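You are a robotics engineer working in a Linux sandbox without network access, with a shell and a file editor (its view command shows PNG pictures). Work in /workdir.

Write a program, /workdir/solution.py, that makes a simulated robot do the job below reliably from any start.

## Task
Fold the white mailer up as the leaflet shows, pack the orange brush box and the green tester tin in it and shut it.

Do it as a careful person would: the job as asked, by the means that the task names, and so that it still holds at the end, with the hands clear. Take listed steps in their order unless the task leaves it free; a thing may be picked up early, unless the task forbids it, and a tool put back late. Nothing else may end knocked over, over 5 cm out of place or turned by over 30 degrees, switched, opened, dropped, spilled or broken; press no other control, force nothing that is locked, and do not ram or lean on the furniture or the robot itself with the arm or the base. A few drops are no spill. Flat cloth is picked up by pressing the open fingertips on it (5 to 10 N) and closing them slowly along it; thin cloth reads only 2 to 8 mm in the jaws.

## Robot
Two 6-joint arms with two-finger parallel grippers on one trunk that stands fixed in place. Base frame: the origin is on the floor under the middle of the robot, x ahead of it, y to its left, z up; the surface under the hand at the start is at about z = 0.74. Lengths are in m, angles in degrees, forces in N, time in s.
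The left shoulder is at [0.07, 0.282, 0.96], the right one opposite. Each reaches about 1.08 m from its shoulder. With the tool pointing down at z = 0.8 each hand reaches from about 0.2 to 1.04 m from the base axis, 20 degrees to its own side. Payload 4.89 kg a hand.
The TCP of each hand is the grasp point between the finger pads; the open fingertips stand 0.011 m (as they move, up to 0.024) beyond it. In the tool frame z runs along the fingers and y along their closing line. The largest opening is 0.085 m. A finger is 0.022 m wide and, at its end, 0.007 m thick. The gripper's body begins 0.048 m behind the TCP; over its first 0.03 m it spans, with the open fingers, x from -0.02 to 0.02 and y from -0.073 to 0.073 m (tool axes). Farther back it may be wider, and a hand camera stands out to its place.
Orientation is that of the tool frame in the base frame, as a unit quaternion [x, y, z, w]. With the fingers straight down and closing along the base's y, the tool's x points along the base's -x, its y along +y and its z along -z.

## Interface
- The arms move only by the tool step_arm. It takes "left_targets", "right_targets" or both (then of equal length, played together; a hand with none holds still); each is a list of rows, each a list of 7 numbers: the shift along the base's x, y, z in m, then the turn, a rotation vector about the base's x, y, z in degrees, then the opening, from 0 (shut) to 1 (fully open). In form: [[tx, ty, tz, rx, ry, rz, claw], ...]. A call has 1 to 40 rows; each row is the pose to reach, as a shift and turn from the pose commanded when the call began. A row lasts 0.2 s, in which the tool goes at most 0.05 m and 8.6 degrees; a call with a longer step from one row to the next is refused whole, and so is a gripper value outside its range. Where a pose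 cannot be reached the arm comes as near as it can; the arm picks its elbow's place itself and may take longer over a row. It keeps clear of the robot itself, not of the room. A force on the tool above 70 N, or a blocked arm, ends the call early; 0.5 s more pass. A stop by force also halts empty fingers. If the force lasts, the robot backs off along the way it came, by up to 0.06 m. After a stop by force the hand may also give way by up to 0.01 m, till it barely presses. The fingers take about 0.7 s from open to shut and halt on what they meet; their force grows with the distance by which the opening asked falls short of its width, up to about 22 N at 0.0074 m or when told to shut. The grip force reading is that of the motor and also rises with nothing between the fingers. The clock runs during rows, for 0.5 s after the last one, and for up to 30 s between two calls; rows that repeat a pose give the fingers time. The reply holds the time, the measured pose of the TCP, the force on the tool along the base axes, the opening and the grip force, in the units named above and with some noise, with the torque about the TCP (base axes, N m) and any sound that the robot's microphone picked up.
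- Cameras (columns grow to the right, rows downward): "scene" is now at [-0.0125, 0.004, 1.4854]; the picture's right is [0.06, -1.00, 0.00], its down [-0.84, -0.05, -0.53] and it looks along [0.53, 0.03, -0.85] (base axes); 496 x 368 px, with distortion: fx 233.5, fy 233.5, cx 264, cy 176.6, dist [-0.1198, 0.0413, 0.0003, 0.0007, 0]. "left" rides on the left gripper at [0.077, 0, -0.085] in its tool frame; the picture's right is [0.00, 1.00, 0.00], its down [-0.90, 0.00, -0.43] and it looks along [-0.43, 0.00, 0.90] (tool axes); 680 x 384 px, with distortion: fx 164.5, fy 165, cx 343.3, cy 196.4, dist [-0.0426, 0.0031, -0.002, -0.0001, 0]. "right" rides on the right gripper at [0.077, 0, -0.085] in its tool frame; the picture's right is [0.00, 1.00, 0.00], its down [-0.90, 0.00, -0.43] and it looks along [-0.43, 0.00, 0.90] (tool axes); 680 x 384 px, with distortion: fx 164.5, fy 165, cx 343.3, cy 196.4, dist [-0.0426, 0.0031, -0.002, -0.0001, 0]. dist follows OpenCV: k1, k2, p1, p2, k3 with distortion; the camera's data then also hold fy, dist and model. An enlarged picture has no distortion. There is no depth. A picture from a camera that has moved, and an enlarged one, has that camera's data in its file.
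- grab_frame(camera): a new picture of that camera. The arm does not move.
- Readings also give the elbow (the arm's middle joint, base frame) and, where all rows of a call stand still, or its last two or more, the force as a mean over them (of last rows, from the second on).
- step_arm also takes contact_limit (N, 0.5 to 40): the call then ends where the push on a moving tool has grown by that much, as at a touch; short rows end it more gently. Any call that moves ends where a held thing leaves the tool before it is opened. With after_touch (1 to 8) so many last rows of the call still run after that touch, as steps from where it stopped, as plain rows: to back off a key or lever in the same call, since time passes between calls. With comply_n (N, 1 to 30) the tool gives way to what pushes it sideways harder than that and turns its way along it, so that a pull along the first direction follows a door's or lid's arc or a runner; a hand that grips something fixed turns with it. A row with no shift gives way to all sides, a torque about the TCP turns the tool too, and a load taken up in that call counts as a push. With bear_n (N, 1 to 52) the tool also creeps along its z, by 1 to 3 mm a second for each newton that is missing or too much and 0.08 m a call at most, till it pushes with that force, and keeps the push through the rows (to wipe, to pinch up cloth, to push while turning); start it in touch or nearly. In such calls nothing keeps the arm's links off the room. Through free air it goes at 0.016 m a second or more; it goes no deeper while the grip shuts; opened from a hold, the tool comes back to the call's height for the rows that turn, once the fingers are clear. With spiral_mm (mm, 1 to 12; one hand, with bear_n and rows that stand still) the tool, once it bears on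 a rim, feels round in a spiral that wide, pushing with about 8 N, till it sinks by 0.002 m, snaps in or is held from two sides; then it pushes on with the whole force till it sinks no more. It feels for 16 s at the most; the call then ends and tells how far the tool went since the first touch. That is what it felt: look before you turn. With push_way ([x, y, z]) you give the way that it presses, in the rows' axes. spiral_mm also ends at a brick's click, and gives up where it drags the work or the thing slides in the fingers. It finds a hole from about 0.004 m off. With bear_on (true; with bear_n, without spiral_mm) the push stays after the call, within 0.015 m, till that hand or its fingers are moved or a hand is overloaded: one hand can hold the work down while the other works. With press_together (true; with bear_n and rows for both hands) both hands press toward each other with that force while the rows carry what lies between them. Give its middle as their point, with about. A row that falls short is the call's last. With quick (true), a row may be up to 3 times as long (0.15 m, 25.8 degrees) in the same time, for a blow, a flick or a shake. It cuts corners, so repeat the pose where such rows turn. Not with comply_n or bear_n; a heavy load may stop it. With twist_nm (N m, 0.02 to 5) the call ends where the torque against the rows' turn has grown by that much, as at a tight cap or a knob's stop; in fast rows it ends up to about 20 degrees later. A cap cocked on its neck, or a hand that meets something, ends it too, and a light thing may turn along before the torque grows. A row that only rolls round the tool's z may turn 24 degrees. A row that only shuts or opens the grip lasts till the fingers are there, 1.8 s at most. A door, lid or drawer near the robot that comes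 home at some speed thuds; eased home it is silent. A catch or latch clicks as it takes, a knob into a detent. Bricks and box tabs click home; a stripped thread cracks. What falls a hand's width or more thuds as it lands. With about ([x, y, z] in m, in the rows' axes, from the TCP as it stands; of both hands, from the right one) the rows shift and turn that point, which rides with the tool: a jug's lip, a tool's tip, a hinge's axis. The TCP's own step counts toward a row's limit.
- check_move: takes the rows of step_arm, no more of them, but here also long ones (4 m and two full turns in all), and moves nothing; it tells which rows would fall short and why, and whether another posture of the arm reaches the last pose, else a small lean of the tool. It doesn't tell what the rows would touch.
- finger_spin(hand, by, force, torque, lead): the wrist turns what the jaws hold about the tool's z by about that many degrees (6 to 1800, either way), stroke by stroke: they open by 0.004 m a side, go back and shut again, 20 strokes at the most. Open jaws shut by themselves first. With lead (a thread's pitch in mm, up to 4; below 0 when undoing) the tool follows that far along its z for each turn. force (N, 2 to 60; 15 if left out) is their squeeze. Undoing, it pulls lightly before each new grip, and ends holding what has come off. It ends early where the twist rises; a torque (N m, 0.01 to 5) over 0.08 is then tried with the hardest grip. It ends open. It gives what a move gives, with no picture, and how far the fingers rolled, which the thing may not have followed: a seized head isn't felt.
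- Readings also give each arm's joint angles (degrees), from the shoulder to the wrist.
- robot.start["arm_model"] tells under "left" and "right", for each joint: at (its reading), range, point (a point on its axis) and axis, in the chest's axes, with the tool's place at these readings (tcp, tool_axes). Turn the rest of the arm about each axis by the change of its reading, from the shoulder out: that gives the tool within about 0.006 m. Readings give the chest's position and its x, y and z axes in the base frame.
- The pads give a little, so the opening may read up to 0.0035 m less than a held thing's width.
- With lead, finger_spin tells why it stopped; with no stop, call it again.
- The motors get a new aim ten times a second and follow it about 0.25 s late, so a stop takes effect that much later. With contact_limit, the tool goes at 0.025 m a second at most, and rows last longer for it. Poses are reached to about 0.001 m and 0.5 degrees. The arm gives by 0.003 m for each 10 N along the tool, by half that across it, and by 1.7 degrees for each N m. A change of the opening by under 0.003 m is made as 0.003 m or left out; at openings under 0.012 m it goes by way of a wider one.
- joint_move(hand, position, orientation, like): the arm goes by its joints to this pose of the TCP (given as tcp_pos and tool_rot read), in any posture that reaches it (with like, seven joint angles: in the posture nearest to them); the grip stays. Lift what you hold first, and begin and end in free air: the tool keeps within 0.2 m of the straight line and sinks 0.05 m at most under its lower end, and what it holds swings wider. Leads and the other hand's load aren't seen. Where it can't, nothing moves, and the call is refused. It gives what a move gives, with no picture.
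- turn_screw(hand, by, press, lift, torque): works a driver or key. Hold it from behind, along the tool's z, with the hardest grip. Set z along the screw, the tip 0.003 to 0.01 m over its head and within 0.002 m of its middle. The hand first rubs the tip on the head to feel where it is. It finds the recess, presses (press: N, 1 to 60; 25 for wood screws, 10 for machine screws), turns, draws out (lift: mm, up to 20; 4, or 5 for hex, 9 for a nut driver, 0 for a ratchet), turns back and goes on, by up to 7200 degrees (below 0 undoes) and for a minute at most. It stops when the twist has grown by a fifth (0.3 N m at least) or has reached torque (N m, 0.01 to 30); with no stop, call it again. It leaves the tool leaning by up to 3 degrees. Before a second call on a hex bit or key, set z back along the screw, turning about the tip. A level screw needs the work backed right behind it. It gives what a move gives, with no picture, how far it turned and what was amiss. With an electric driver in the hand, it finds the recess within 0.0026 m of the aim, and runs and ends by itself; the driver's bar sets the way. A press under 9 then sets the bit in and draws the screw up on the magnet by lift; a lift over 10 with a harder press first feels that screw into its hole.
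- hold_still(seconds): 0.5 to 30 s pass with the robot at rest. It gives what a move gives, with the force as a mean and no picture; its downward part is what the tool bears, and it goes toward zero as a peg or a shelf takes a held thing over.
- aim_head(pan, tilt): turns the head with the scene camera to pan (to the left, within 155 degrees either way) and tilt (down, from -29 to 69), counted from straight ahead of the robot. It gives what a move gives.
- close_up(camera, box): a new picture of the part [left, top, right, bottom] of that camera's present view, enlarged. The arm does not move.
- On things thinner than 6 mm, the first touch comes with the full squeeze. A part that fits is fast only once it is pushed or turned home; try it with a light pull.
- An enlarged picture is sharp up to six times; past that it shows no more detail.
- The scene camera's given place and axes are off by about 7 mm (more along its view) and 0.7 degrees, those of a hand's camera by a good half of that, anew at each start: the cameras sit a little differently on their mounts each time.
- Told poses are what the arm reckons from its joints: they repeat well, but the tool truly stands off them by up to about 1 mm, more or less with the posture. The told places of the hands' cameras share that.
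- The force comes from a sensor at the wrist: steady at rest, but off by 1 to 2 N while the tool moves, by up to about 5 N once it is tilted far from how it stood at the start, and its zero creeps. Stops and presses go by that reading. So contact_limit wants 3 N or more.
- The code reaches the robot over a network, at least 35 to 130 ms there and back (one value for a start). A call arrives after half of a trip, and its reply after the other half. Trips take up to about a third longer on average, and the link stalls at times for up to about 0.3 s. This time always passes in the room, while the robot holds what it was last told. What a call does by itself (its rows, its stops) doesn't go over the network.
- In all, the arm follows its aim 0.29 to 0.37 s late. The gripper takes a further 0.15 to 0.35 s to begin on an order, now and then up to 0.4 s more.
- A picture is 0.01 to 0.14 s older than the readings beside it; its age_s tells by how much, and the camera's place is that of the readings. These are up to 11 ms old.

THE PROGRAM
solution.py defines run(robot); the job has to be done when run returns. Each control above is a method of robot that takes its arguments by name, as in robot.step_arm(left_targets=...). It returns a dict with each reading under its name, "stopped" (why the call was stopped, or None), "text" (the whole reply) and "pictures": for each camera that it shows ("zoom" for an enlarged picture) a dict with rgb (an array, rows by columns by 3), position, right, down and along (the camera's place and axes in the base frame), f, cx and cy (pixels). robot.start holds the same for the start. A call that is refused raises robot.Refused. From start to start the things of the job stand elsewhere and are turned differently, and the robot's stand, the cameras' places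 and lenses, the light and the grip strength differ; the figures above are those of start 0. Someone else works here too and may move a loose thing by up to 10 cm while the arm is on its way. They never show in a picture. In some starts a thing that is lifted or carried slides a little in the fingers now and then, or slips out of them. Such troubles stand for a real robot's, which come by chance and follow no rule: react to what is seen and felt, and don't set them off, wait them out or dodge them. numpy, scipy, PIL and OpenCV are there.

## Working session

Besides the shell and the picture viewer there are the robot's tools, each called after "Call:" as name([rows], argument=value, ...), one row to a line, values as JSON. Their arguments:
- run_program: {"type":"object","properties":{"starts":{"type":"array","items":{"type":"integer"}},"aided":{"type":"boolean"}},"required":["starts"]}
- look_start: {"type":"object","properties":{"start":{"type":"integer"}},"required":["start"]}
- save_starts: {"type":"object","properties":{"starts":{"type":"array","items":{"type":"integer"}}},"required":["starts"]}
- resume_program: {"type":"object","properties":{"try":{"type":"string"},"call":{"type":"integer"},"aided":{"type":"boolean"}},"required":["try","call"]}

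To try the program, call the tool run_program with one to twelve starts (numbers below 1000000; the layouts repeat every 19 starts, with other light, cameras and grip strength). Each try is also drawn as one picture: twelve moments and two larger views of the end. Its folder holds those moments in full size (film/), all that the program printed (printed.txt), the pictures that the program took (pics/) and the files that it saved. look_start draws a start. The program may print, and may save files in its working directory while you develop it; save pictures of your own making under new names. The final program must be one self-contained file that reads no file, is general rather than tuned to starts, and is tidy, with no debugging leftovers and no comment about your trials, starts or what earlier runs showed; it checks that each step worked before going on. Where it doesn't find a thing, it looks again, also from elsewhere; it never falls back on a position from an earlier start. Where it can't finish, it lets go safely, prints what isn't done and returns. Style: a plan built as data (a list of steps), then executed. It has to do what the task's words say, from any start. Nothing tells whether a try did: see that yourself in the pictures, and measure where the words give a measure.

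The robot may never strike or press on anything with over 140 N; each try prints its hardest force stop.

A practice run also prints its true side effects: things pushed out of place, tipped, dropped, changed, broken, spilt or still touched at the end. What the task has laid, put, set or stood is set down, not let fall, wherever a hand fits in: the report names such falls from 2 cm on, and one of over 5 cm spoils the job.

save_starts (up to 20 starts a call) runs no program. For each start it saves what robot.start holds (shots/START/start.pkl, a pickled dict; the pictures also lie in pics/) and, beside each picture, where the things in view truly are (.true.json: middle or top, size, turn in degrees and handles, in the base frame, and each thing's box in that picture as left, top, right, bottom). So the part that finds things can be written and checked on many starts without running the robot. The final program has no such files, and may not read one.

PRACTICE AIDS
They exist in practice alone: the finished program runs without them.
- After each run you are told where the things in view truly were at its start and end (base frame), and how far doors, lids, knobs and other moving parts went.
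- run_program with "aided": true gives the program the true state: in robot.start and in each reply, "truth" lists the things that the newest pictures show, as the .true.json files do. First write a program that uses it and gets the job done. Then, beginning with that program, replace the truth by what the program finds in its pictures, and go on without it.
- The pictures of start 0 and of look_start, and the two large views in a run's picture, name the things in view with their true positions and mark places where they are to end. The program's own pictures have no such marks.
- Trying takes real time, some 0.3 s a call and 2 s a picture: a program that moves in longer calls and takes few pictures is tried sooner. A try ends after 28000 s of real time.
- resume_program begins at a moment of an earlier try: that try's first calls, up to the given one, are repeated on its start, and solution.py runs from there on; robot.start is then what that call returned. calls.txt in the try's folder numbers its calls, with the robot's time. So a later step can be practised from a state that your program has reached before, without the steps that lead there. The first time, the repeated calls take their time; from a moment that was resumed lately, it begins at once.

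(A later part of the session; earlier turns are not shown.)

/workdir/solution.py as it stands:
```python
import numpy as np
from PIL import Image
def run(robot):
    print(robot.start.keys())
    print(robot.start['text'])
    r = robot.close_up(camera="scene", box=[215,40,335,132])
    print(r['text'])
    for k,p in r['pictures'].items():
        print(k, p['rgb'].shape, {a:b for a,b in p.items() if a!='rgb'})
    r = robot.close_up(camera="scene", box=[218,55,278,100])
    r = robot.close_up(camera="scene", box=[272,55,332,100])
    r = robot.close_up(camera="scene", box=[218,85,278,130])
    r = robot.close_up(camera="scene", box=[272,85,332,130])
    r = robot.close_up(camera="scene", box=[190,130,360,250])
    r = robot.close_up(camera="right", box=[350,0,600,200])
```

View /workdir/pics/leaf.png

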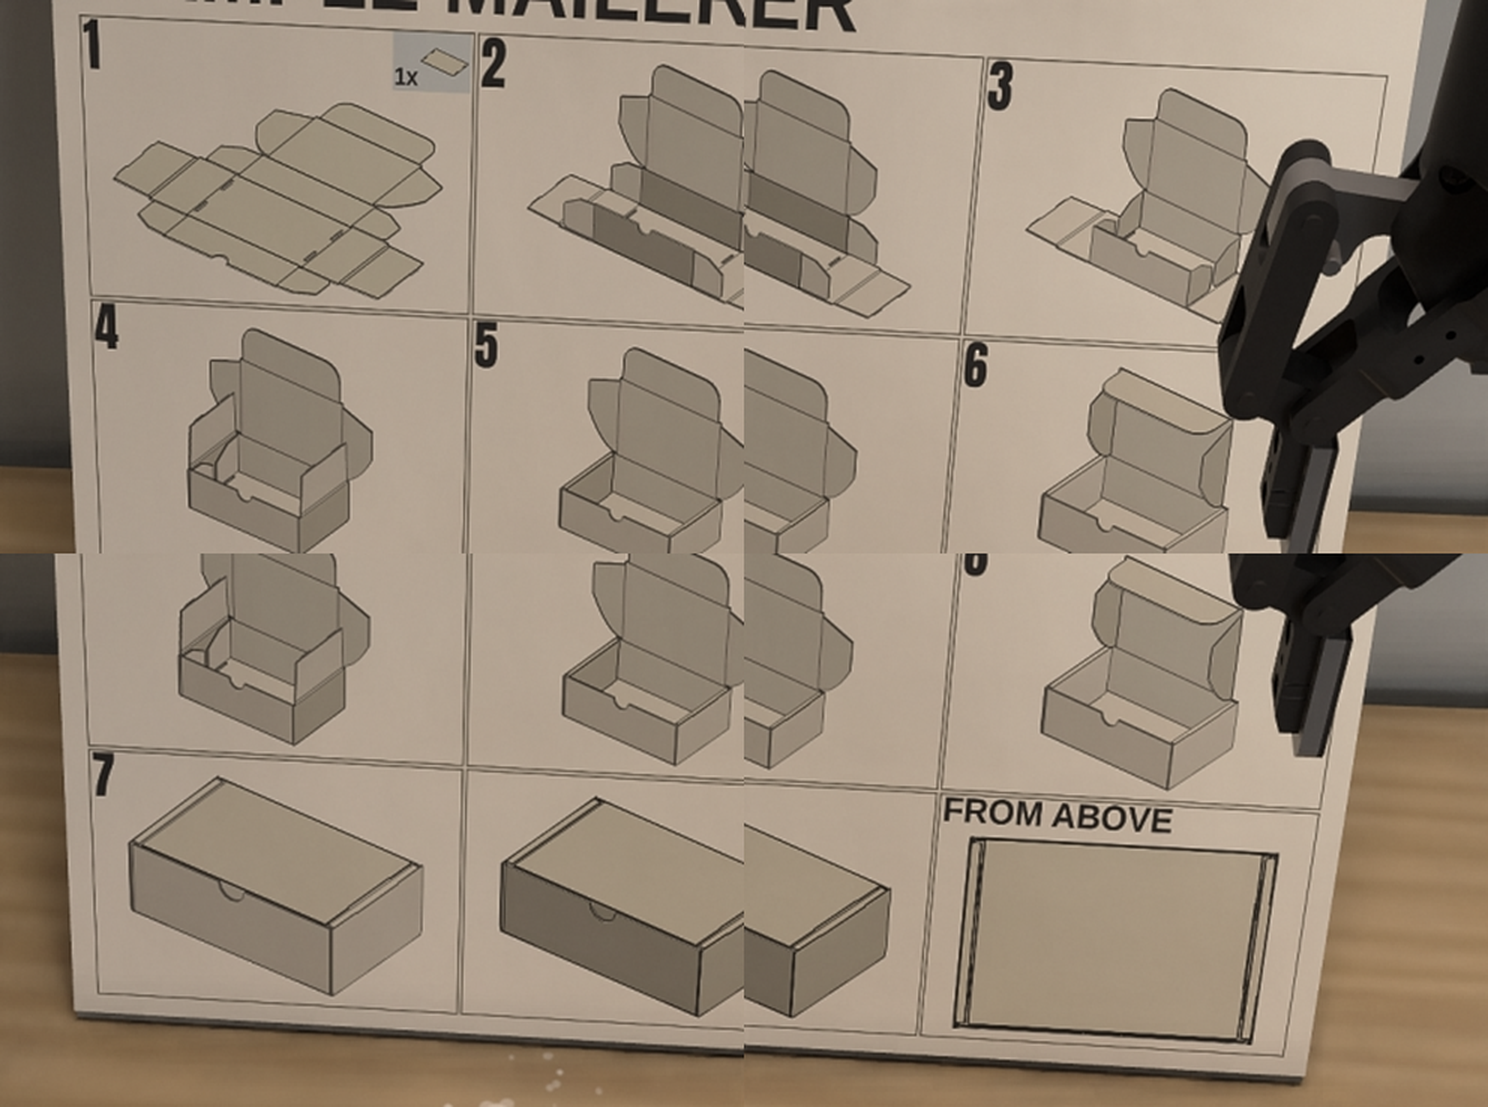

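View /workdir/pics/all.png

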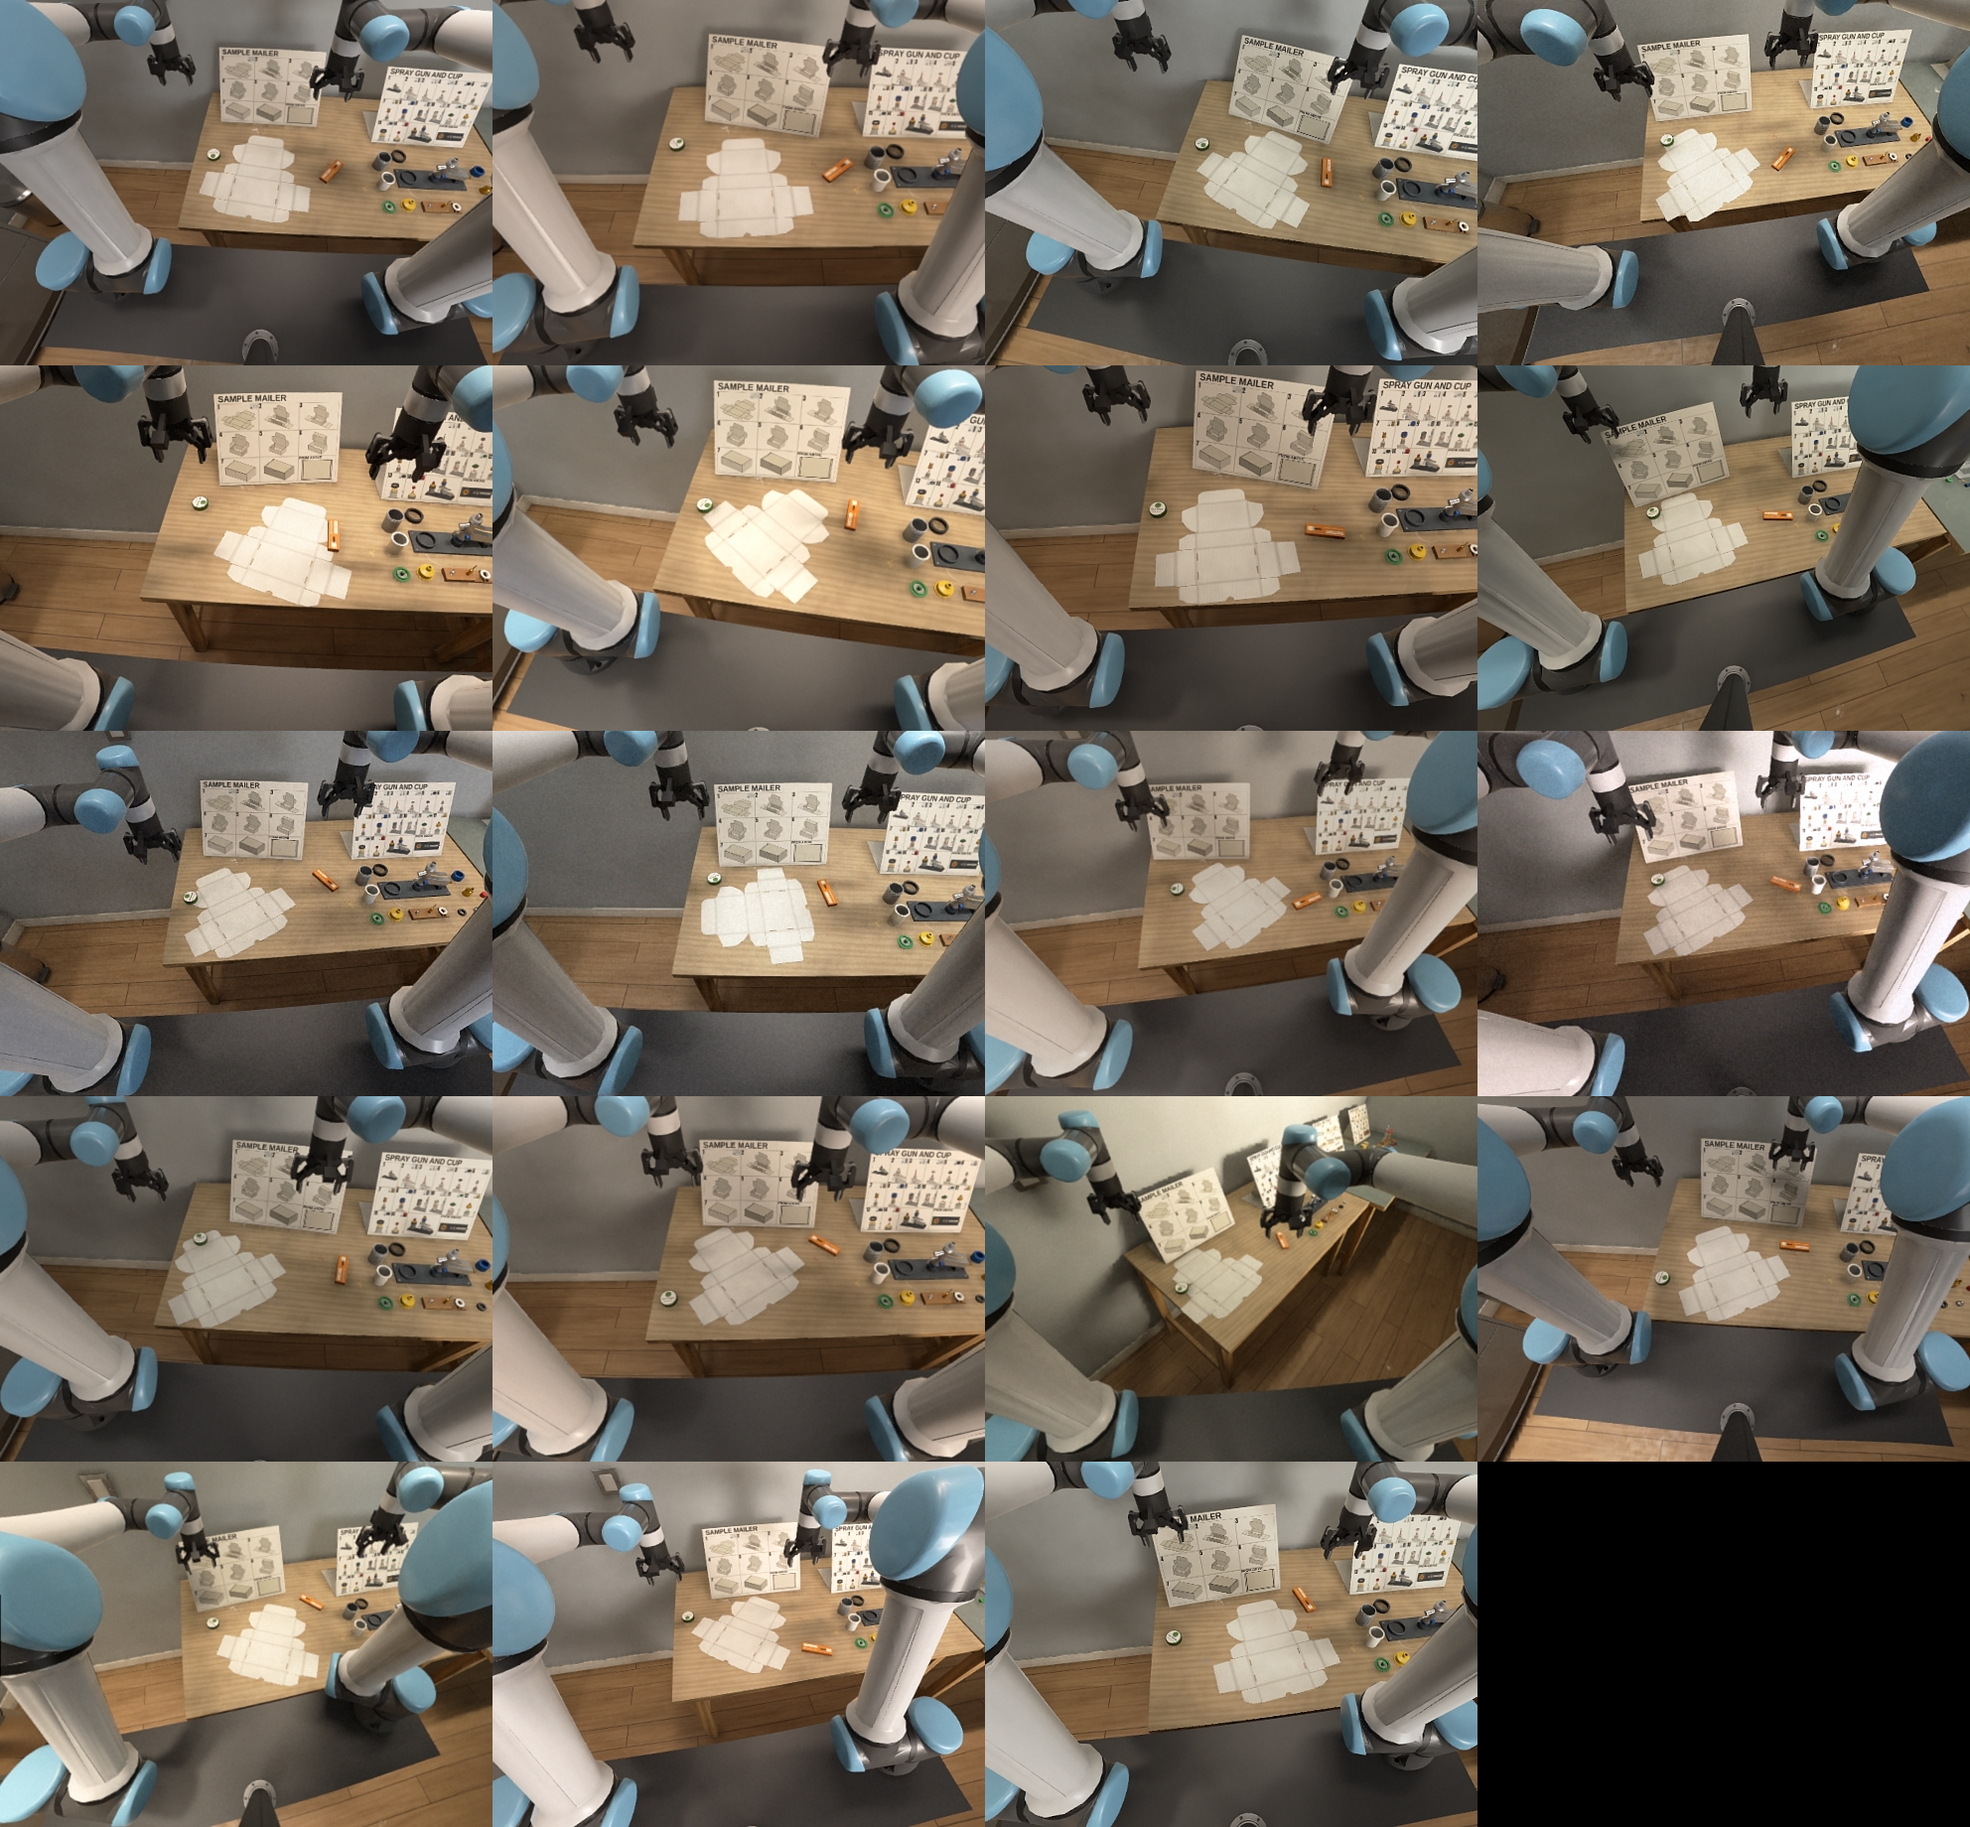

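```bash
cd /workdir; python3 - <<'EOF'
import json,pickle,numpy as np
from collections import defaultdict
acc=defaultdict(list)
for s in range(19):
    th={}
    for c in ('scene','left','right'):
        for t in json.load(open(f'/workdir/shots/{s}/pics/000_{c}.true.json'))['things']:
            th[t['name']]=t
    m=th['white mailer']; c=np.array(m['centre'][:2]); 
    # refine yaw from far points
    a=np.radians(m['yaw'])
    if 'white mailer tuck flap' in th:
        d=np.array(th['white mailer tuck flap']['centre'][:2])-c
        a=np.arctan2(d[1],d[0])-np.pi/2
    R=np.array([[np.cos(a),np.sin(a)],[-np.sin(a),np.cos(a)]])
    for n,t in th.items():
        if n.startswith('white mailer'):
            for k in ('centre','pivot','top'):
                if k in t: acc[n,k].append(R@(np.array(t[k][:2])-c))
            if 'handles' in t: acc[n,'handle'].append(R@(np.array(t['handles'][0][:2])-c))
for k in sorted(acc): print(k,len(acc[k]),np.round(np.mean(acc[k],0)*1000,1),np.round(np.std(acc[k],0)*1000,1))
d=pickle.load(open('/workdir/shots/0/start.pkl','rb'))
import pprint; pprint.pprint(d['arm_model'],width=200)
for s in range(19):
    d=pickle.load(open(f'/workdir/shots/{s}/start.pkl','rb'))
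    print(s,[ (k,p['rgb'].shape[:2],p['f'],p['cx'],p['cy'],p.get('dist')[:2]) for k,p in d['pictures'].items() if k!='left'], d['pictures']['scene']['position'])
EOF
pip list 2>/dev/null
```

```text
('white mailer', 'centre') 19 [0. 0.] [0. 0.]
('white mailer back wall', 'centre') 13 [-0.  80.6] [0.3 0.4]
('white mailer back wall', 'pivot') 13 [ 0.1 53.5] [0.3 0.3]
('white mailer front wall', 'centre') 3 [ -0.2 -80.1] [0.7 0.3]
('white mailer front wall', 'pivot') 3 [ -0.3 -53.2] [0.4 0.1]
('white mailer inside', 'top') 19 [-0.   4.1] [0.4 0.4]
('white mailer left back ear', 'centre') 13 [-106.7   78.9] [0.3 0.3]
('white mailer left back ear', 'handle') 13 [-124.9   75. ] [0.3 0.5]
('white mailer left back ear', 'pivot') 13 [-83.2  81.1] [0.3 0.3]
('white mailer left front ear', 'centre') 6 [-107.2  -78.6] [0.2 0.4]
('white mailer left front ear', 'handle') 6 [-125.2  -74.7] [0.2 0.4]
('white mailer left front ear', 'pivot') 6 [-83.7 -80.8] [0.6 0.4]
('white mailer left inner wall', 'centre') 9 [-171.3    0.2] [0.2 0.6]
('white mailer left inner wall', 'handle') 9 [-190.2    0.3] [0.4 0.8]
('white mailer left inner wall', 'pivot') 9 [-144.6    0.4] [0.4 0.6]
('white mailer left lid wing', 'centre') 13 [-97.4 161.7] [0.5 0.4]
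('white mailer left lid wing', 'handle') 13 [-115.5  173. ] [0.5 0.5]
('white mailer left lid wing', 'pivot') 13 [-77.6 159.1] [0.5 0.5]
('white mailer left outer wall', 'centre') 8 [-113.     0.2] [0.3 0.5]
('white mailer left outer wall', 'pivot') 8 [-86.    0.1] [0.4 0.6]
('white mailer left wall top', 'centre') 9 [-142.2    0.2] [0.4 0.5]
('white mailer left wall top', 'pivot') 9 [-139.8    0.2] [0.3 0.4]
('white mailer lid', 'centre') 16 [1.000e-01 1.601e+02] [0.3 0.4]
('white mailer lid', 'pivot') 16 [1.000e-01 1.075e+02] [0.3 0.5]
('white mailer right back ear', 'centre') 13 [106.8  79. ] [0.4 0.7]
('white mailer right back ear', 'handle') 13 [125.   75.2] [0.4 0.4]
('white mailer right back ear', 'pivot') 13 [83.4 81.1] [0.3 0.3]
('white mailer right front ear', 'centre') 3 [106.4 -78.7] [0.8 0.2]
('white mailer right front ear', 'handle') 3 [124.8 -75. ] [0.6 0.1]
('white mailer right front ear', 'pivot') 3 [ 83.3 -80.9] [0.7 0.2]
('white mailer right inner wall', 'centre') 14 [ 1.711e+02 -1.000e-01] [0.5 0.6]
('white mailer right inner wall', 'handle') 14 [1.901e+02 1.000e-01] [0.4 0.6]
('white mailer right inner wall', 'pivot') 14 [144.6   0. ] [0.4 0.6]
('white mailer right lid wing', 'centre') 16 [ 97.4 161.6] [0.4 0.4]
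('white mailer right lid wing', 'handle') 16 [115.5 173. ] [0.4 0.5]
('white mailer right lid wing', 'pivot') 16 [ 77.4 159.2] [0.3 0.4]
('white mailer right outer wall', 'centre') 9 [113.    0.2] [0.4 0.4]
('white mailer right outer wall', 'pivot') 9 [85.8  0.2] [0.3 0.6]
('white mailer right wall top', 'centre') 11 [142.2  -0. ] [0.3 0.6]
('white mailer right wall top', 'pivot') 11 [1.398e+02 1.000e-01] [0.4 0.6]
('white mailer tuck flap', 'centre') 17 [  0.  236.1] [0.  0.3]
('white mailer tuck flap', 'handle') 17 [  0.  252.1] [0.4 0.2]
('white mailer tuck flap', 'pivot') 17 [ -0. 212.] [0.4 0.4]
{'left': {'at': [-3.99, 14.89, 0.0, 93.39, 108.29, 89.98, -3.99],
          'axis': [[0.0, 0.0, -1.0], [-0.0696, 0.9976, 0.0], [0.0, 0.0, 0.0], [-0.0696, 0.9976, 0.0], [0.0696, -0.9976, 0.0], [0.9976, 0.0696, 0.0001], [-0.0001, 0.0004, 1.0]],
          'point': [[0.06, 0.42, 0.0], [0.0696, 0.2823, 0.0], [0.0696, 0.2823, 0.0], [0.1695, 0.4206, 0.4107], [0.5408, 0.4465, 0.2877], [0.5496, 0.3198, 0.2877], [0.6494, 0.3268, 0.1877]],
          'range': [[-170.0, 170.0], [-95.0, 112.0], [0.0, 0.0], [2.0, 164.0], [-66.0, 273.0], [-170.0, 170.0], [-175.0, 175.0]],
          'slides': [False, False, False, False, False, False, False],
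          'tcp': [0.6494, 0.3267, 0.0457],
          'tool_axes': [[-1.0, -0.0001, -0.0001], [-0.0001, 1.0, -0.0004], [0.0001, -0.0004, -1.0]]},
 'right': {'at': [11.6, 9.21, 0.0, 96.73, 105.93, 90.03, 11.62],
           'axis': [[0.0, 0.0, 1.0], [-0.2012, 0.9796, 0.0], [0.0, 0.0, 0.0], [-0.2012, 0.9796, 0.0], [0.2012, -0.9796, 0.0], [-0.9796, -0.2012, 0.0001], [0.0, -0.0005, -1.0]],
           'point': [[0.06, -0.42, 0.0], [0.0322, -0.2848, 0.0], [0.0322, -0.2848, 0.0], [0.1252, -0.3995, 0.4195], [0.4944, -0.3236, 0.3119], [0.4689, -0.1992, 0.3119], [0.5669, -0.1792, 0.2119]],
           'range': [[-170.0, 170.0], [-95.0, 112.0], [0.0, 0.0], [2.0, 164.0], [-66.0, 273.0], [-170.0, 170.0], [-175.0, 175.0]],
           'slides': [False, False, False, False, False, False, False],
           'tcp': [0.5669, -0.1793, 0.0698],
           'tool_axes': [[-1.0, 0.0003, 0.0], [0.0003, 1.0, -0.0005], [0.0, -0.0005, -1.0]]}}
0 [('scene', (368, 496), 233.5, 264.0, 176.6, array([-0.1198,  0.0413])), ('right', (384, 680), 164.5, 343.3, 196.4, array([-0.0426,  0.0031]))] [-0.0125  0.004   1.4854]
1 [('scene', (368, 496), 289.7, 264.0, 176.6, array([-0.1198,  0.0413])), ('right', (384, 680), 164.5, 343.3, 196.4, array([-0.0426,  0.0031]))] [-8.6000e-03  7.0000e-04  1.4897e+00]
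2 [('scene', (368, 496), 252.6, 264.0, 176.6, array([-0.1198,  0.0413])), ('right', (384, 680), 164.5, 343.3, 196.4, array([-0.0426,  0.0031]))] [-0.0137  0.0121  1.4851]
3 [('scene', (368, 496), 223.0, 264.0, 176.6, array([-0.1198,  0.0413])), ('right', (384, 680), 164.5, 343.3, 196.4, array([-0.0426,  0.0031]))] [-0.0196 -0.0101  1.4792]
4 [('scene', (368, 496), 301.5, 264.0, 176.6, array([-0.1198,  0.0413])), ('right', (384, 680), 164.5, 343.3, 196.4, array([-0.0426,  0.0031]))] [-0.0079  0.005   1.4906]
5 [('scene', (368, 496), 289.0, 264.0, 176.6, array([-0.1198,  0.0413])), ('right', (384, 680), 164.5, 343.3, 196.4, array([-0.0426,  0.0031]))] [-0.0139  0.0115  1.4848]
6 [('scene', (368, 496), 301.6, 264.0, 176.6, array([-0.1198,  0.0413])), ('right', (384, 680), 164.5, 343.3, 196.4, array([-0.0426,  0.0031]))] [-0.015  -0.004   1.4828]
7 [('scene', (368, 496), 224.8, 264.0, 176.6, array([-0.1198,  0.0413])), ('right', (384, 680), 164.5, 343.3, 196.4, array([-0.0426,  0.0031]))] [-0.0198 -0.0172  1.4803]
8 [('scene', (368, 496), 252.8, 264.0, 176.6, array([-0.1198,  0.0413])), ('right', (384, 680), 164.5, 343.3, 196.4, array([-0.0426,  0.0031]))] [-0.0081 -0.0053  1.4904]
9 [('scene', (368, 496), 270.3, 264.0, 176.6, array([-0.1198,  0.0413])), ('right', (384, 680), 164.5, 343.3, 196.4, array([-0.0426,  0.0031]))] [-7.1000e-03  8.0000e-04  1.4915e+00]
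10 [('scene', (368, 496), 235.2, 264.0, 176.6, array([-0.1198,  0.0413])), ('right', (384, 680), 164.5, 343.3, 196.4, array([-0.0426,  0.0031]))] [-0.0123 -0.0116  1.4865]
11 [('scene', (368, 496), 251.3, 264.0, 176.6, array([-0.1198,  0.0413])), ('right', (384, 680), 164.5, 343.3, 196.4, array([-0.0426,  0.0031]))] [-0.0109 -0.0111  1.4879]
12 [('scene', (368, 496), 262.5, 264.0, 176.6, array([-0.1198,  0.0413])), ('right', (384, 680), 164.5, 343.3, 196.4, array([-0.0426,  0.0031]))] [-0.0098  0.0035  1.4884]
13 [('scene', (368, 496), 276.0, 264.0, 176.6, array([-0.1198,  0.0413])), ('right', (384, 680), 164.5, 343.3, 196.4, array([-0.0426,  0.0031]))] [-0.0087 -0.0022  1.4895]
14 [('scene', (368, 496), 234.4, 264.0, 176.6, array([-0.1198,  0.0413])), ('right', (384, 680), 164.5, 343.3, 196.4, array([-0.0426,  0.0031]))] [-0.0024 -0.0062  1.4982]
15 [('scene', (368, 496), 231.8, 264.0, 176.6, array([-0.1198,  0.0413])), ('right', (384, 680), 164.5, 343.3, 196.4, array([-0.0426,  0.0031]))] [-0.0181  0.005   1.4801]
16 [('scene', (368, 496), 217.2, 264.0, 176.6, array([-0.1198,  0.0413])), ('right', (384, 680), 164.5, 343.3, 196.4, array([-0.0426,  0.0031]))] [-0.0133 -0.0173  1.4866]
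17 [('scene', (368, 496), 236.1, 264.0, 176.6, array([-0.1198,  0.0413])), ('right', (384, 680), 164.5, 343.3, 196.4, array([-0.0426,  0.0031]))] [-0.0081 -0.0149  1.492 ]
18 [('scene', (368, 496), 266.1, 264.0, 176.6, array([-0.1198,  0.0413])), ('right', (384, 680), 164.5, 343.3, 196.4, array([-0.0426,  0.0031]))] [-0.0124 -0.01    1.4861]
```

```bash
mkdir -p /workdir/dev; cd /workdir/dev; cat > lib0.py <<'EOF'
import math, time
import numpy as np
import cv2
from scipy.spatial.transform import Rotation as Rot, Slerp
np.set_printoptions(precision=1, suppress=True, linewidth=200)
MM=0.001
def unit(v):
    v=np.asarray(v,float); return v/np.linalg.norm(v)
def rot(axis,deg): return Rot.from_rotvec(unit(axis)*math.radians(deg)).as_matrix()
def axes(z,x):
    z=unit(z); x=np.asarray(x,float); x=unit(x-z*(x@z)); return np.column_stack([x,np.cross(z,x),z])
def reach(w):
    """fingertip beyond TCP in mm for opening w mm"""
    return 11+math.sqrt(57.5**2-(w/2-5.7)**2)-44.0
class Pose:
    """tip centre (mm, box frame), tool axes (box frame), opening mm"""
    def __init__(s,p,R,w=0.0): s.p=np.array(p,float); s.R=np.array(R,float); s.w=float(w)
    def by(s,d=(0,0,0),w=None): return Pose(s.p+np.array(d,float),s.R,s.w if w is None else w)
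    def back(s,d): return s.by(-d*s.R[:,2])
    def turned(s,axis,deg,about=None):
        Q=rot(axis,deg); c=s.p if about is None else np.array(about,float)
        return Pose(c+Q@(s.p-c),Q@s.R,s.w)
class Rig:
    def __init__(s,robot):
        s.r=robot; s.last=robot.start; s.cmd={}; s.truth={}
        s.o=np.zeros(3); s.B=np.eye(3)
        s.note(robot.start)
        for h in ('left','right'): s.sync(h); 
    def note(s,r):
        if 'left_tcp_pos' in r: s.last=r
        for t in (r.get('truth') or []):
            if isinstance(t,dict): s.truth[t['name']]=dict(t,t=r.get('time'))
        return r
    def sync(s,h,w=None):
        r=s.last
        s.cmd[h]=(np.array(r[h+'_tcp_pos'])*1000,Rot.from_quat(r[h+'_tool_rot']).as_matrix(),min(85,r[h+'_opening']*1000) if w is None else w)
    def frame(s,x,y,yaw,z=740.0):
        s.o=np.array([x,y,z]); s.B=rot([0,0,1],yaw)
    def world(s,P):
        R=s.B@P.R; return (s.o+s.B@P.p-R[:,2]*reach(P.w),R,P.w)
    def local(s,c):
        p,R,w=c; return Pose(s.B.T@(p+R[:,2]*reach(w)-s.o),s.B.T@R,w)
    def at(s,h): return s.local(s.cmd[h])
    def meas(s,h):
        r=s.last
        return s.local((np.array(r[h+'_tcp_pos'])*1000,Rot.from_quat(r[h+'_tool_rot']).as_matrix(),r[h+'_opening']*1000))
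    def force(s,h): return s.B.T@np.array(s.last[h+'_force'])
    def rows(s,paths,step,turn):
        n=max(len(p) for p in paths.values()); out={h:[] for h in paths}; cur={h:s.at(h) for h in paths}
        for i in range(n):
            nxt={h:paths[h][min(i,len(paths[h])-1)] for h in paths}
            k=1
            for h in paths:
                a,b=s.world(cur[h]),s.world(nxt[h])
                ang=math.degrees(Rot.from_matrix(b[1]@a[1].T).magnitude())
                k=max(k,math.ceil(max(np.linalg.norm(b[0]-a[0]),np.linalg.norm(cur[h].p-nxt[h].p))/step-1e-6),math.ceil(ang/turn-1e-6))
            for h in paths:
                a,b=cur[h],nxt[h]; rv=Rot.from_matrix(b.R@a.R.T).as_rotvec()
                for j in range(1,k+1):
                    f=j/k
                    out[h].append(s.world(Pose(a.p+(b.p-a.p)*f,Rot.from_rotvec(rv*f).as_matrix()@a.R,a.w+(b.w-a.w)*f)))
            cur=nxt
        return out
    def rel(s,h,rows):
        p0,R0,_=s.cmd[h]
        return [[*map(float,(p-p0)/1000),*map(float,np.degrees(Rot.from_matrix(R@R0.T).as_rotvec())),float(min(1,max(0,w/85)))] for p,R,w in rows]
    def go(s,left=None,right=None,step=30,turn=8,**kw):
        paths={h:(p if isinstance(p,list) else [p]) for h,p in (('left',left),('right',right)) if p is not None}
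        out=s.rows(paths,step,turn); n=len(next(iter(out.values()))); i=0
        while i<n:
            m=min(40,n-i)
            for h in out:
                while max(np.linalg.norm(r[3:6]) for r in s.rel(h,out[h][i:i+m]))>150: m-=1
            r=s.note(s.r.step_arm(**{h+'_targets':s.rel(h,out[h][i:i+m]) for h in out},**kw))
            for h in out: s.cmd[h]=out[h][i+m-1]
            if r['stopped'] or 'bear_n' in kw:
                for h in out: s.sync(h,s.cmd[h][2])
                if r['stopped']: print('  STOPPED:',r['stopped']); return r
            else:
                for h in out:
                    e=np.linalg.norm(np.array(r[h+'_tcp_pos'])*1000-s.cmd[h][0])
                    if e>5: print('  OFF',h,round(e,1),[l for l in r['text'].split('\n') if not l.startswith(('left_','right_','time','chest','head'))])
            i+=m
        return r
    def check(s,left=None,right=None):
        paths={h:(p if isinstance(p,list) else [p]) for h,p in (('left',left),('right',right)) if p is not None}
        out=s.rows(paths,1e9,90)
        return s.r.check_move(**{h+'_targets':s.rel(h,out[h]) for h in out})['text']
    def project(s,cam,p):
        q=(s.o+np.asarray(p,float)@s.B.T)/1000-cam['position']
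        x,y,z=q@cam['right'],q@cam['down'],q@cam['along']; x=x/z; y=y/z
        if cam.get('dist') is not None:
            k1,k2,p1,p2,k3=cam['dist']; r2=x*x+y*y; f=1+k1*r2+k2*r2*r2+k3*r2**3
            x,y=x*f+2*p1*x*y+p2*(r2+2*x*x),y*f+p1*(r2+2*y*y)+2*p2*x*y
        return np.stack([cam['cx']+cam['f']*x,cam['cy']+cam.get('fy',cam['f'])*y],-1)
    def snap(s,c=(0,30,30),size=200,tag=''):
        cam=s.r.start['pictures'].get('scene') or s.scene
        u,v=s.project(cam,c); d=np.linalg.norm((s.o+s.B@np.array(c,float))/1000-cam['position']); hw=size/1000/d*cam['f']
        r=s.note(s.r.close_up(camera='scene',box=[int(max(0,u-hw)),int(max(0,v-hw*.74)),int(min(496,u+hw)),int(min(368,v+hw*.74))]))
        s.report(tag,r); return r
    def grab(s,cam,tag=''):
        r=s.note(s.r.grab_frame(camera=cam)); s.report(tag,r); return r
    def report(s,tag,r):
        tr=r.get('truth') or []
        o=[]
        for t in tr:
            if t['name']=='white mailer':
                o.insert(0,'BOX %s yaw %.0f tilt %s'%(s.B.T@(np.array(t['centre'])*1000-s.o),t['yaw'],t['tilt']))
            elif 'now' in t and abs(t['now'])>0.9: o.append('%s %.0f'%(t['name'][13:].replace('right ','R').replace('left ','L'),t['now']))
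        print('[%s]'%tag,'; '.join(o))
    def state(s,tag=''):
        print(' ',tag,'t=%.1f'%s.last['time'],' | '.join('%s p%s w%.1f F%s'%(h[0].upper(),s.meas(h).p,s.last[h+'_opening']*1000,s.force(h)) for h in ('left','right')))
    def true_frame(s):
        m=s.truth['white mailer']; c=np.array(m['centre'])*1000; yaw=m['yaw']
        t=s.truth.get('white mailer tuck flap')
        if t and abs(t['now'])<1 and t['t']==m['t'] and abs(t['centre'][2]-.741)<.002:
            d=np.array(t['centre'])*1000-c; yaw=math.degrees(math.atan2(d[1],d[0]))-90
        s.frame(c[0],c[1],yaw); print('frame',c,yaw)
EOF
cat > mk.sh <<'EOF'
#!/bin/bash
cd /workdir/dev; cat "$@" > ../solution.py; python3 -m py_compile ../solution.py
EOF
chmod +x mk.sh
cat > e1.py <<'EOF'
def run(robot):
    g=Rig(robot); print(type(robot.start['truth']), str(robot.start['truth'])[:300]); g.true_frame()
    R=axes([0,-0.43,-0.9],[0,-1,0])
    R=rot([1,0,0],-25.5)@axes([0,0,-1],[0,-1,0])
    cam=np.array([0,50,300]); tip=cam-R@np.array([77,0,-85-reach(85)])
    r=g.go(right=Pose(tip,R,85)); print(r['text']); print(r.keys(), r['pictures'].keys())
    g.grab('right')
    for b in ([220,60,460,300],[220,70,345,140],[335,70,460,140],[220,130,345,200],[335,130,460,200],[220,190,345,260],[335,190,460,260],[220,250,345,320],[335,250,460,320]):
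        robot.close_up(camera='right',box=b)
    # touch table and card
    D=axes([0,0,-1],[0,-1,0])
    for p in ([0,0,10],[230,-80,10]):
        g.go(right=[g.at('right').by([0,0,0],0),Pose([p[0],p[1],60],D,0),Pose(p,D,0)]); g.state('above')
        r=g.go(right=Pose([p[0],p[1],-5],D,0),step=1,contact_limit=4); print(r['text']); g.state('touch')
        r=robot.step_arm(right_targets=[[0,0,0,0,0,0,0]]*3); g.note(r); g.state('still')
        r=robot.step_arm(right_targets=[[0,0,0.01,0,0,0,0]]*3); g.note(r); g.state('up10'); g.sync('right',0)
        g.go(right=Pose([p[0],p[1],60],D,0))
    g.snap()
EOF
./mk.sh lib0.py e1.py
```

```text
(no output)
```

Call:
run_program(starts=[1], aided=true)

```text
start 1: the program ran to its end; ended at 23 s after 22 calls; force stops 0; side effects: none; picture: runs/003_start1/film.png
truly, at the start (base frame, m): white mailer middle [0.422, 0.033, 0.741], turned -86.0 degrees; orange brush box middle [0.543, -0.263, 0.748], turned -52.0 degrees; white mailer inside top [0.426, 0.033, 0.742], turned -86.0 degrees; green tester tin middle [0.65, 0.277, 0.748], turned -140.0 degrees; grey outer cup middle [0.575, -0.385, 0.772], turned -90.0 degrees; mailer leaflet middle [0.825, -0.032, 0.873], turned -102.0 degrees; light switch rocker middle [0.986, 0.5, 1.193], turned to 7.0 degrees (shut -7.0, open 7.0); white cup liner middle [0.485, -0.38, 0.769], turned -90.0 degrees; white mailer right lid wing middle [0.59, -0.054, 0.741], turned to 0.0 degrees (shut 90.0, open 0.0); black cup collar middle [0.625, -0.48, 0.748], turned 90.0 degrees; white mailer right back ear middle [0.508, -0.069, 0.741], turned to 0.0 degrees (shut 90.0, open 0.0); white mailer right inner wall middle [0.433, -0.138, 0.741], turned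 to 0.0 degrees (shut 90.0, open 0.0); white mailer right wall top middle [0.431, -0.109, 0.741], turned to 0.0 degrees (shut 90.0, open 0.0); white mailer tuck flap middle [0.658, 0.048, 0.741], turned to -0.0 degrees (shut 90.0, open 0.0); spray gun leaflet middle [0.794, -0.59, 0.873], turned -90.0 degrees; white mailer right outer wall middle [0.429, -0.08, 0.741], turned to -0.0 degrees (shut 90.0, open 0.0)
truly, at the end (base frame, m): white mailer middle [0.422, 0.033, 0.741], turned -86.0 degrees; orange brush box middle [0.543, -0.263, 0.748], turned -52.0 degrees; white mailer inside top [0.426, 0.033, 0.742], turned -86.0 degrees; green tester tin middle [0.65, 0.277, 0.748], turned -140.0 degrees; white mailer right inner wall middle [0.433, -0.138, 0.741], turned to -0.0 degrees (shut 90.0, open 0.0); white mailer right wall top middle [0.431, -0.109, 0.741], turned to -0.0 degrees (shut 90.0, open 0.0); white mailer right front ear middle [0.35, -0.079, 0.741], turned to 0.0 degrees (shut 90.0, open 0.0); white mailer right outer wall middle [0.43, -0.08, 0.741], turned to 0.0 degrees (shut 90.0, open 0.0); green strainer middle [0.395, -0.385, 0.751], turned -90.0 degrees; white mailer right back ear middle [0.508, -0.069, 0.741], turned to 0.0 degrees (shut 90.0, open 0.0); white cup liner middle [0.485, -0.38, 0.769], turned -90.0 degrees; white mailer front wall middle [0.342, 0.028, 0.741], turned to 0.0 degrees (shut 90.0, open 0.0); yellow cup lid middle [0.405, -0.46, 0.758], turned -90.0 degrees; white mailer right lid wing middle [0.59, -0.054, 0.741], turned to 0.0 degrees (shut 90.0, open 0.0); grey outer cup middle [0.575, -0.385, 0.772], turned -90.0 degrees; white mailer back wall middle [0.503, 0.038, 0.741], turned to -0.0 degrees (shut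 90.0, open 0.0)
truly, parts that move: light switch rocker turns from -7 (shut) to 7 (open) degrees: 7 at the start, 7 to 7 on the way, 7 at the end; white mailer right lid wing turns from 90 (shut) to 0 (open) degrees: 0 at the start, 0 to 0 on the way, 0 at the end; white mailer right back ear turns from 90 (shut) to 0 (open) degrees: 0 at the start, 0 to 0 on the way, 0 at the end; white mailer right inner wall turns from 90 (shut) to 0 (open) degrees: 0 at the start, 0 to 0 on the way, -0 at the end; white mailer right wall top turns from 90 (shut) to 0 (open) degrees: 0 at the start, 0 to 0 on the way, -0 at the end; white mailer tuck flap turns from 90 (shut) to 0 (open) degrees: -0 at the start, -0 to -0 on the way, -0 at the end; white mailer right outer wall turns from 90 (shut) to 0 (open) degrees: -0 at the start, -0 to -0 on the way, 0 at the end; white mailer back wall turns from 90 (shut) to 0 (open) degrees: -0 at the start, -0 to -0 on the way, -0 at the end
99, 0.0, -0.003]
right_force: [0.8, -0.5, 0.5]
right_moment: [0.08, 0.09, 0.01]
right_opening: 0.0
right_grasp_force: 33.9
right_joint angles: [38.0, 32.3, 0.0, 110.3, 142.3, 89.9, 34.3]
right_elbow: [0.2342, -0.2749, 1.3191]
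right joints allow a turn about the tool's z of: [140.0, -210.0]
chest position: [-0.0001, 0.0002, 0.96]
chest axes: [[1.0, 0.0, 0.0], [0.0, 1.0, 0.0], [0.0, 0.0, 1.0]]
head pan, tilt: [0.5, 54.5]
stopped in row 11 (right hand): the force on the tool changed by as much as was asked; the commanded pose now lies on the row's line, as far along as the tool got
  touch t=9.1 L p[-350.6  296.9  309.4] w85.0 F[-0.3  0.1  0.1] | R p[-0.7 -0.3  1.5] w0.0 F[0.5 0.8 0.5]
  still t=10.4 L p[-350.6  296.9  309.4] w85.0 F[-0.2  0.1  0.3] | R p[-0.7 -0.3  1.5] w0.0 F[0.7 0.5 0.5]
  up10 t=11.7 L p[-350.6  296.9  309.4] w85.0 F[-0.1  0.4  0.5] | R p[ 0.3 -0.3 11.4] w0.0 F[ 0.1 -0.2 -0.1]
  above t=15.9 L p[-350.5  296.7  309.5] w85.0 F[-0.2  0.1 -0.3] | R p[229.8 -80.2  10. ] w0.0 F[0.2 0.6 0.1]
  STOPPED: stopped in row 13 (right hand): the force on the tool changed by as much as was asked; the commanded pose now lies on the row's line, as far along as the tool got
time: 19.1
left_tcp_pos: [0.6961, 0.4017, 1.0606]
left_tool_rot: [0.0, 1.0, 0.0, 0.0]
left_force: [0.1, -0.1, -0.2]
left_moment: [0.01, 0.03, -0.01]
left_opening: 0.085
left_grasp_force: 0.0
left_joint angles: [-10.5, 18.5, 0.0, 80.4, 98.9, 90.0, -10.5]
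left_elbow: [0.194, 0.4381, 1.3629]
right_tcp_pos: [0.3567, -0.2013, 0.7638]
right_tool_rot: [-0.032, 0.999, 0.0, 0.002]
right_force: [0.8, 0.2, 0.3]
right_moment: [-0.02, 0.1, 0.0]
right_opening: 0.0
right_grasp_force: 32.3
right_joint angles: [15.1, 14.1, 0.0, 145.1, 159.5, 90.1, 11.4]
right_elbow: [0.158, -0.3858, 1.372]
right joints allow a turn about the tool's z of: [160.0, -180.0]
chest position: [-0.0001, 0.0002, 0.96]
chest axes: [[1.0, 0.0, 0.0], [0.0, 1.0, 0.0], [0.0, 0.0, 1.0]]
head pan, tilt: [0.5, 54.5]
stopped in row 13 (right hand): the force on the tool changed by as much as was asked; the commanded pose now lies on the row's line, as far along as the tool got
  touch t=19.1 L p[-350.6  296.9  309.4] w85.0 F[ 0.1  0.1 -0.2] | R p[229.7 -79.9  -0.4] w0.0 F[-0.1  0.8  0.3]
  still t=20.4 L p[-350.6  296.9  309.4] w85.0 F[-0.2  0.  -0.3] | R p[229.7 -79.9  -0.4] w0.0 F[0.3 0.5 0.2]
  up10 t=21.6 L p[-350.5  296.9  309.4] w85.0 F[ 0.1 -0.7  0. ] | R p[229.7 -79.9   9.5] w0.0 F[ 0.8  0.5 -0.6]
[] BOX [0. 0. 1.] yaw -86 tilt 0
```

```bash
cd /workdir; head -c 3000 runs/003_start1/printed.txt; ls runs/003_start1/pics; cat > dev/rect.py <<'EOF'
import json,numpy as np,cv2,sys,math
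from PIL import Image
def load(base):
    c=json.load(open(base+'.json')); c={k:(np.array(v) if isinstance(v,list) else v) for k,v in c.items()}
    c['rgb']=np.array(Image.open(base+'.png').convert('RGB')); return c
def project(cam,P):
    q=P-cam['position']
    x,y,z=q@cam['right'],q@cam['down'],q@cam['along']; x=x/z; y=y/z
    if cam.get('dist') is not None:
        k1,k2,p1,p2,k3=cam['dist']; r2=x*x+y*y; f=1+k1*r2+k2*r2*r2+k3*r2**3
        x,y=x*f+2*p1*x*y+p2*(r2+2*x*x),y*f+p1*(r2+2*y*y)+2*p2*x*y
    return np.stack([cam['cx']+cam['f']*x,cam['cy']+cam.get('fy',cam['f'])*y],-1)
def rectify(cam,o,yaw,ur,vr,s,z=741.7):
    u,v=np.meshgrid(np.arange(ur[0],ur[1],1/s),np.arange(vr[1],vr[0],-1/s))
    a=math.radians(yaw)
    P=np.stack([o[0]+u*math.cos(a)-v*math.sin(a),o[1]+u*math.sin(a)+v*math.cos(a),0*u+z],-1)/1000
    q=project(cam,P).astype(np.float32)
    h,w=cam['rgb'].shape[:2]
    ok=(q[...,0]>1)&(q[...,0]<w-2)&(q[...,1]>1)&(q[...,1]<h-2)
    return cv2.remap(cam['rgb'],q[...,0],q[...,1],cv2.INTER_CUBIC),ok
EOF
```

```text
<class 'list'> [{'name': 'white mailer', 'centre': [0.422, 0.033, 0.741], 'size': [0.171, 0.107, 0.002], 'yaw': -86.0, 'tilt': 0, 'foot_top_z': [0.74, 0.742]}, {'name': 'orange brush box', 'centre': [0.543, -0.263, 0.748], 'size': [0.115, 0.034, 0.016], 'yaw': -52.0, 'tilt': 0, 'foot_top_z': [0.74, 0.756]}, {'name
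frame [422.  33. 741.] -86.3632111188031
time: 3.2
left_tcp_pos: [0.6958, 0.4021, 1.0607]
left_tool_rot: [0.0, 1.0, 0.0, 0.0]
left_force: [-0.1, 0.1, 0.8]
left_moment: [0.0, 0.02, -0.01]
left_opening: 0.085
left_grasp_force: 0.0
left_joint angles: [-10.5, 18.5, 0.0, 80.4, 98.9, 90.0, -10.5]
left_elbow: [0.194, 0.4381, 1.3629]
right_tcp_pos: [0.5043, 0.0388, 0.9302]
right_tool_rot: [-0.031, 0.975, -0.008, -0.221]
right_force: [0.1, -0.1, -0.2]
right_moment: [0.02, 0.03, 0.0]
right_opening: 0.085
right_grasp_force: 0.0
right_joint angles: [29.6, 34.8, 0.0, 73.2, 84.7, 79.1, 23.7]
right_elbow: [0.2672, -0.2939, 1.3088]
right joints allow a turn about the tool's z of: [150.0, -190.0]
chest position: [-0.0002, 0.0003, 0.96]
chest axes: [[1.0, 0.0001, 0.0001], [-0.0001, 1.0, -0.0001], [-0.0001, 0.0001, 1.0]]
head pan, tilt: [0.5, 54.5]
dict_keys(['stopped', 'text', 'time', 'left_tcp_pos', 'left_tool_rot', 'left_force', 'left_moment', 'left_opening', 'left_grasp_force', 'left_joint angles', 'left_elbow', 'right_tcp_pos', 'right_tool_rot', 'right_force', 'right_moment', 'right_opening', 'right_grasp_force', 'right_joint angles', 'right_elbow', "right joints allow a turn about the tool's z of", 'chest position', 'chest axes', 'head pan, tilt', 'truth', 'pictures']) dict_keys([])
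[] BOX [0. 0. 1.] yaw -86 tilt 0
  above t=6.3 L p[-350.6  296.7  309.5] w85.0 F[-0.  -0.2 -0.2] | R p[-0.7 -0.4 10.3] w0.0 F[0.1 0.3 0.4]
  STOPPED: stopped in row 11 (right hand): the force on the tool changed by as much as was asked; the commanded pose now lies on the row's line, as far along as the tool got
time: 9.1
left_tcp_pos: [0.6961, 0.4017, 1.0606]
left_tool_rot: [0.0, 1.0, 0.0, 0.0]
left_force: [0.1, 0.3, 0.1]
left_moment: [-0.05, 0.05, -0.01]
left_opening: 0.085
left_grasp_force: 0.0
left_joint angles: [-10.5, 18.5, 0.0, 80.4, 98.9, 90.0, -10.5]
left_elbow: [0.194, 0.4381, 1.3629]
right_tcp_pos: [0.4218, 0.0337, 0.7657]
right_tool_rot: [-0.032, 0.999, 0.0, -0.003]
right_force: [0.8, -0.5, 0.5]
right_moment: [0.08, 0.09, 0.01]
right_opening: 0.0
right_grasp_force: 33.9
right_joint angles: [38.0, 32.3, 0.0, 110.3, 142.3, 89.9, 34.3]
right_elbow: [0.2342, -0.2749, 1.3191]
right joints allow a turn about the tool's z of: [140.0, -210.0]
chest position: [-0.0001, 0.0002, 0.96]
chest axes: [[1.0, 0.0, 0.0], [0.0, 1.0, 0.0], [0.0, 0.0, 1.0]]
head pan, tilt: [0.5, 54.5]
stopped in row 11 (right hand): the force on the tool changed by as much as was asked; the commanded pose now lies on the row's line, as far along as the tool got
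  touch t=9.1 L p[-350.6  296.9  309.4] w85.0 F[-0.3  0.1  0.1] | R p[-0.7 -0.3  1.5] w0.0 F[0.5 0.8 0.5]
  still t=10.4 L p[-350.6  296.9000_left.json
000_left.png
000_right.json
000_right.png
000_scene.json
000_scene.png
002_right.json
002_right.png
003_zoom.json
003_zoom.png
004_zoom.json
004_zoom.png
005_zoom.json
005_zoom.png
006_zoom.json
006_zoom.png
007_zoom.json
007_zoom.png
008_zoom.json
008_zoom.png
009_zoom.json
009_zoom.png
010_zoom.json
010_zoom.png
011_zoom.json
011_zoom.png
025_zoom.json
025_zoom.png
```

```bash
cd /workdir/dev; cat > t1.py <<'EOF'
from rect import *
s=3
out=None
for i in ['002_right']+['%03d_zoom'%k for k in range(3,12)]:
    c=load('../runs/003_start1/pics/'+i)
    im,ok=rectify(c,(422,33),-86.36,(-220,220),(-130,280),s)
    if out is None: out=im
    else: out[ok]=im[ok]
np.save('blank.npy',out)
o=out.copy()
for u in range(-200,201,50):
    cv2.line(o,((u+220)*s,0),((u+220)*s,12),(255,0,0)); cv2.putText(o,str(u),((u+220)*s-10,25),0,.4,(255,0,0))
for v in range(-100,280,50):
    cv2.line(o,(0,(280-v)*s),(12,(280-v)*s),(255,0,0)); cv2.putText(o,str(v),(14,(280-v)*s+4),0,.4,(255,0,0))
Image.fromarray(o).save('../pics/blank.png')
EOF
python3 t1.py
```

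```text
(no output)
```

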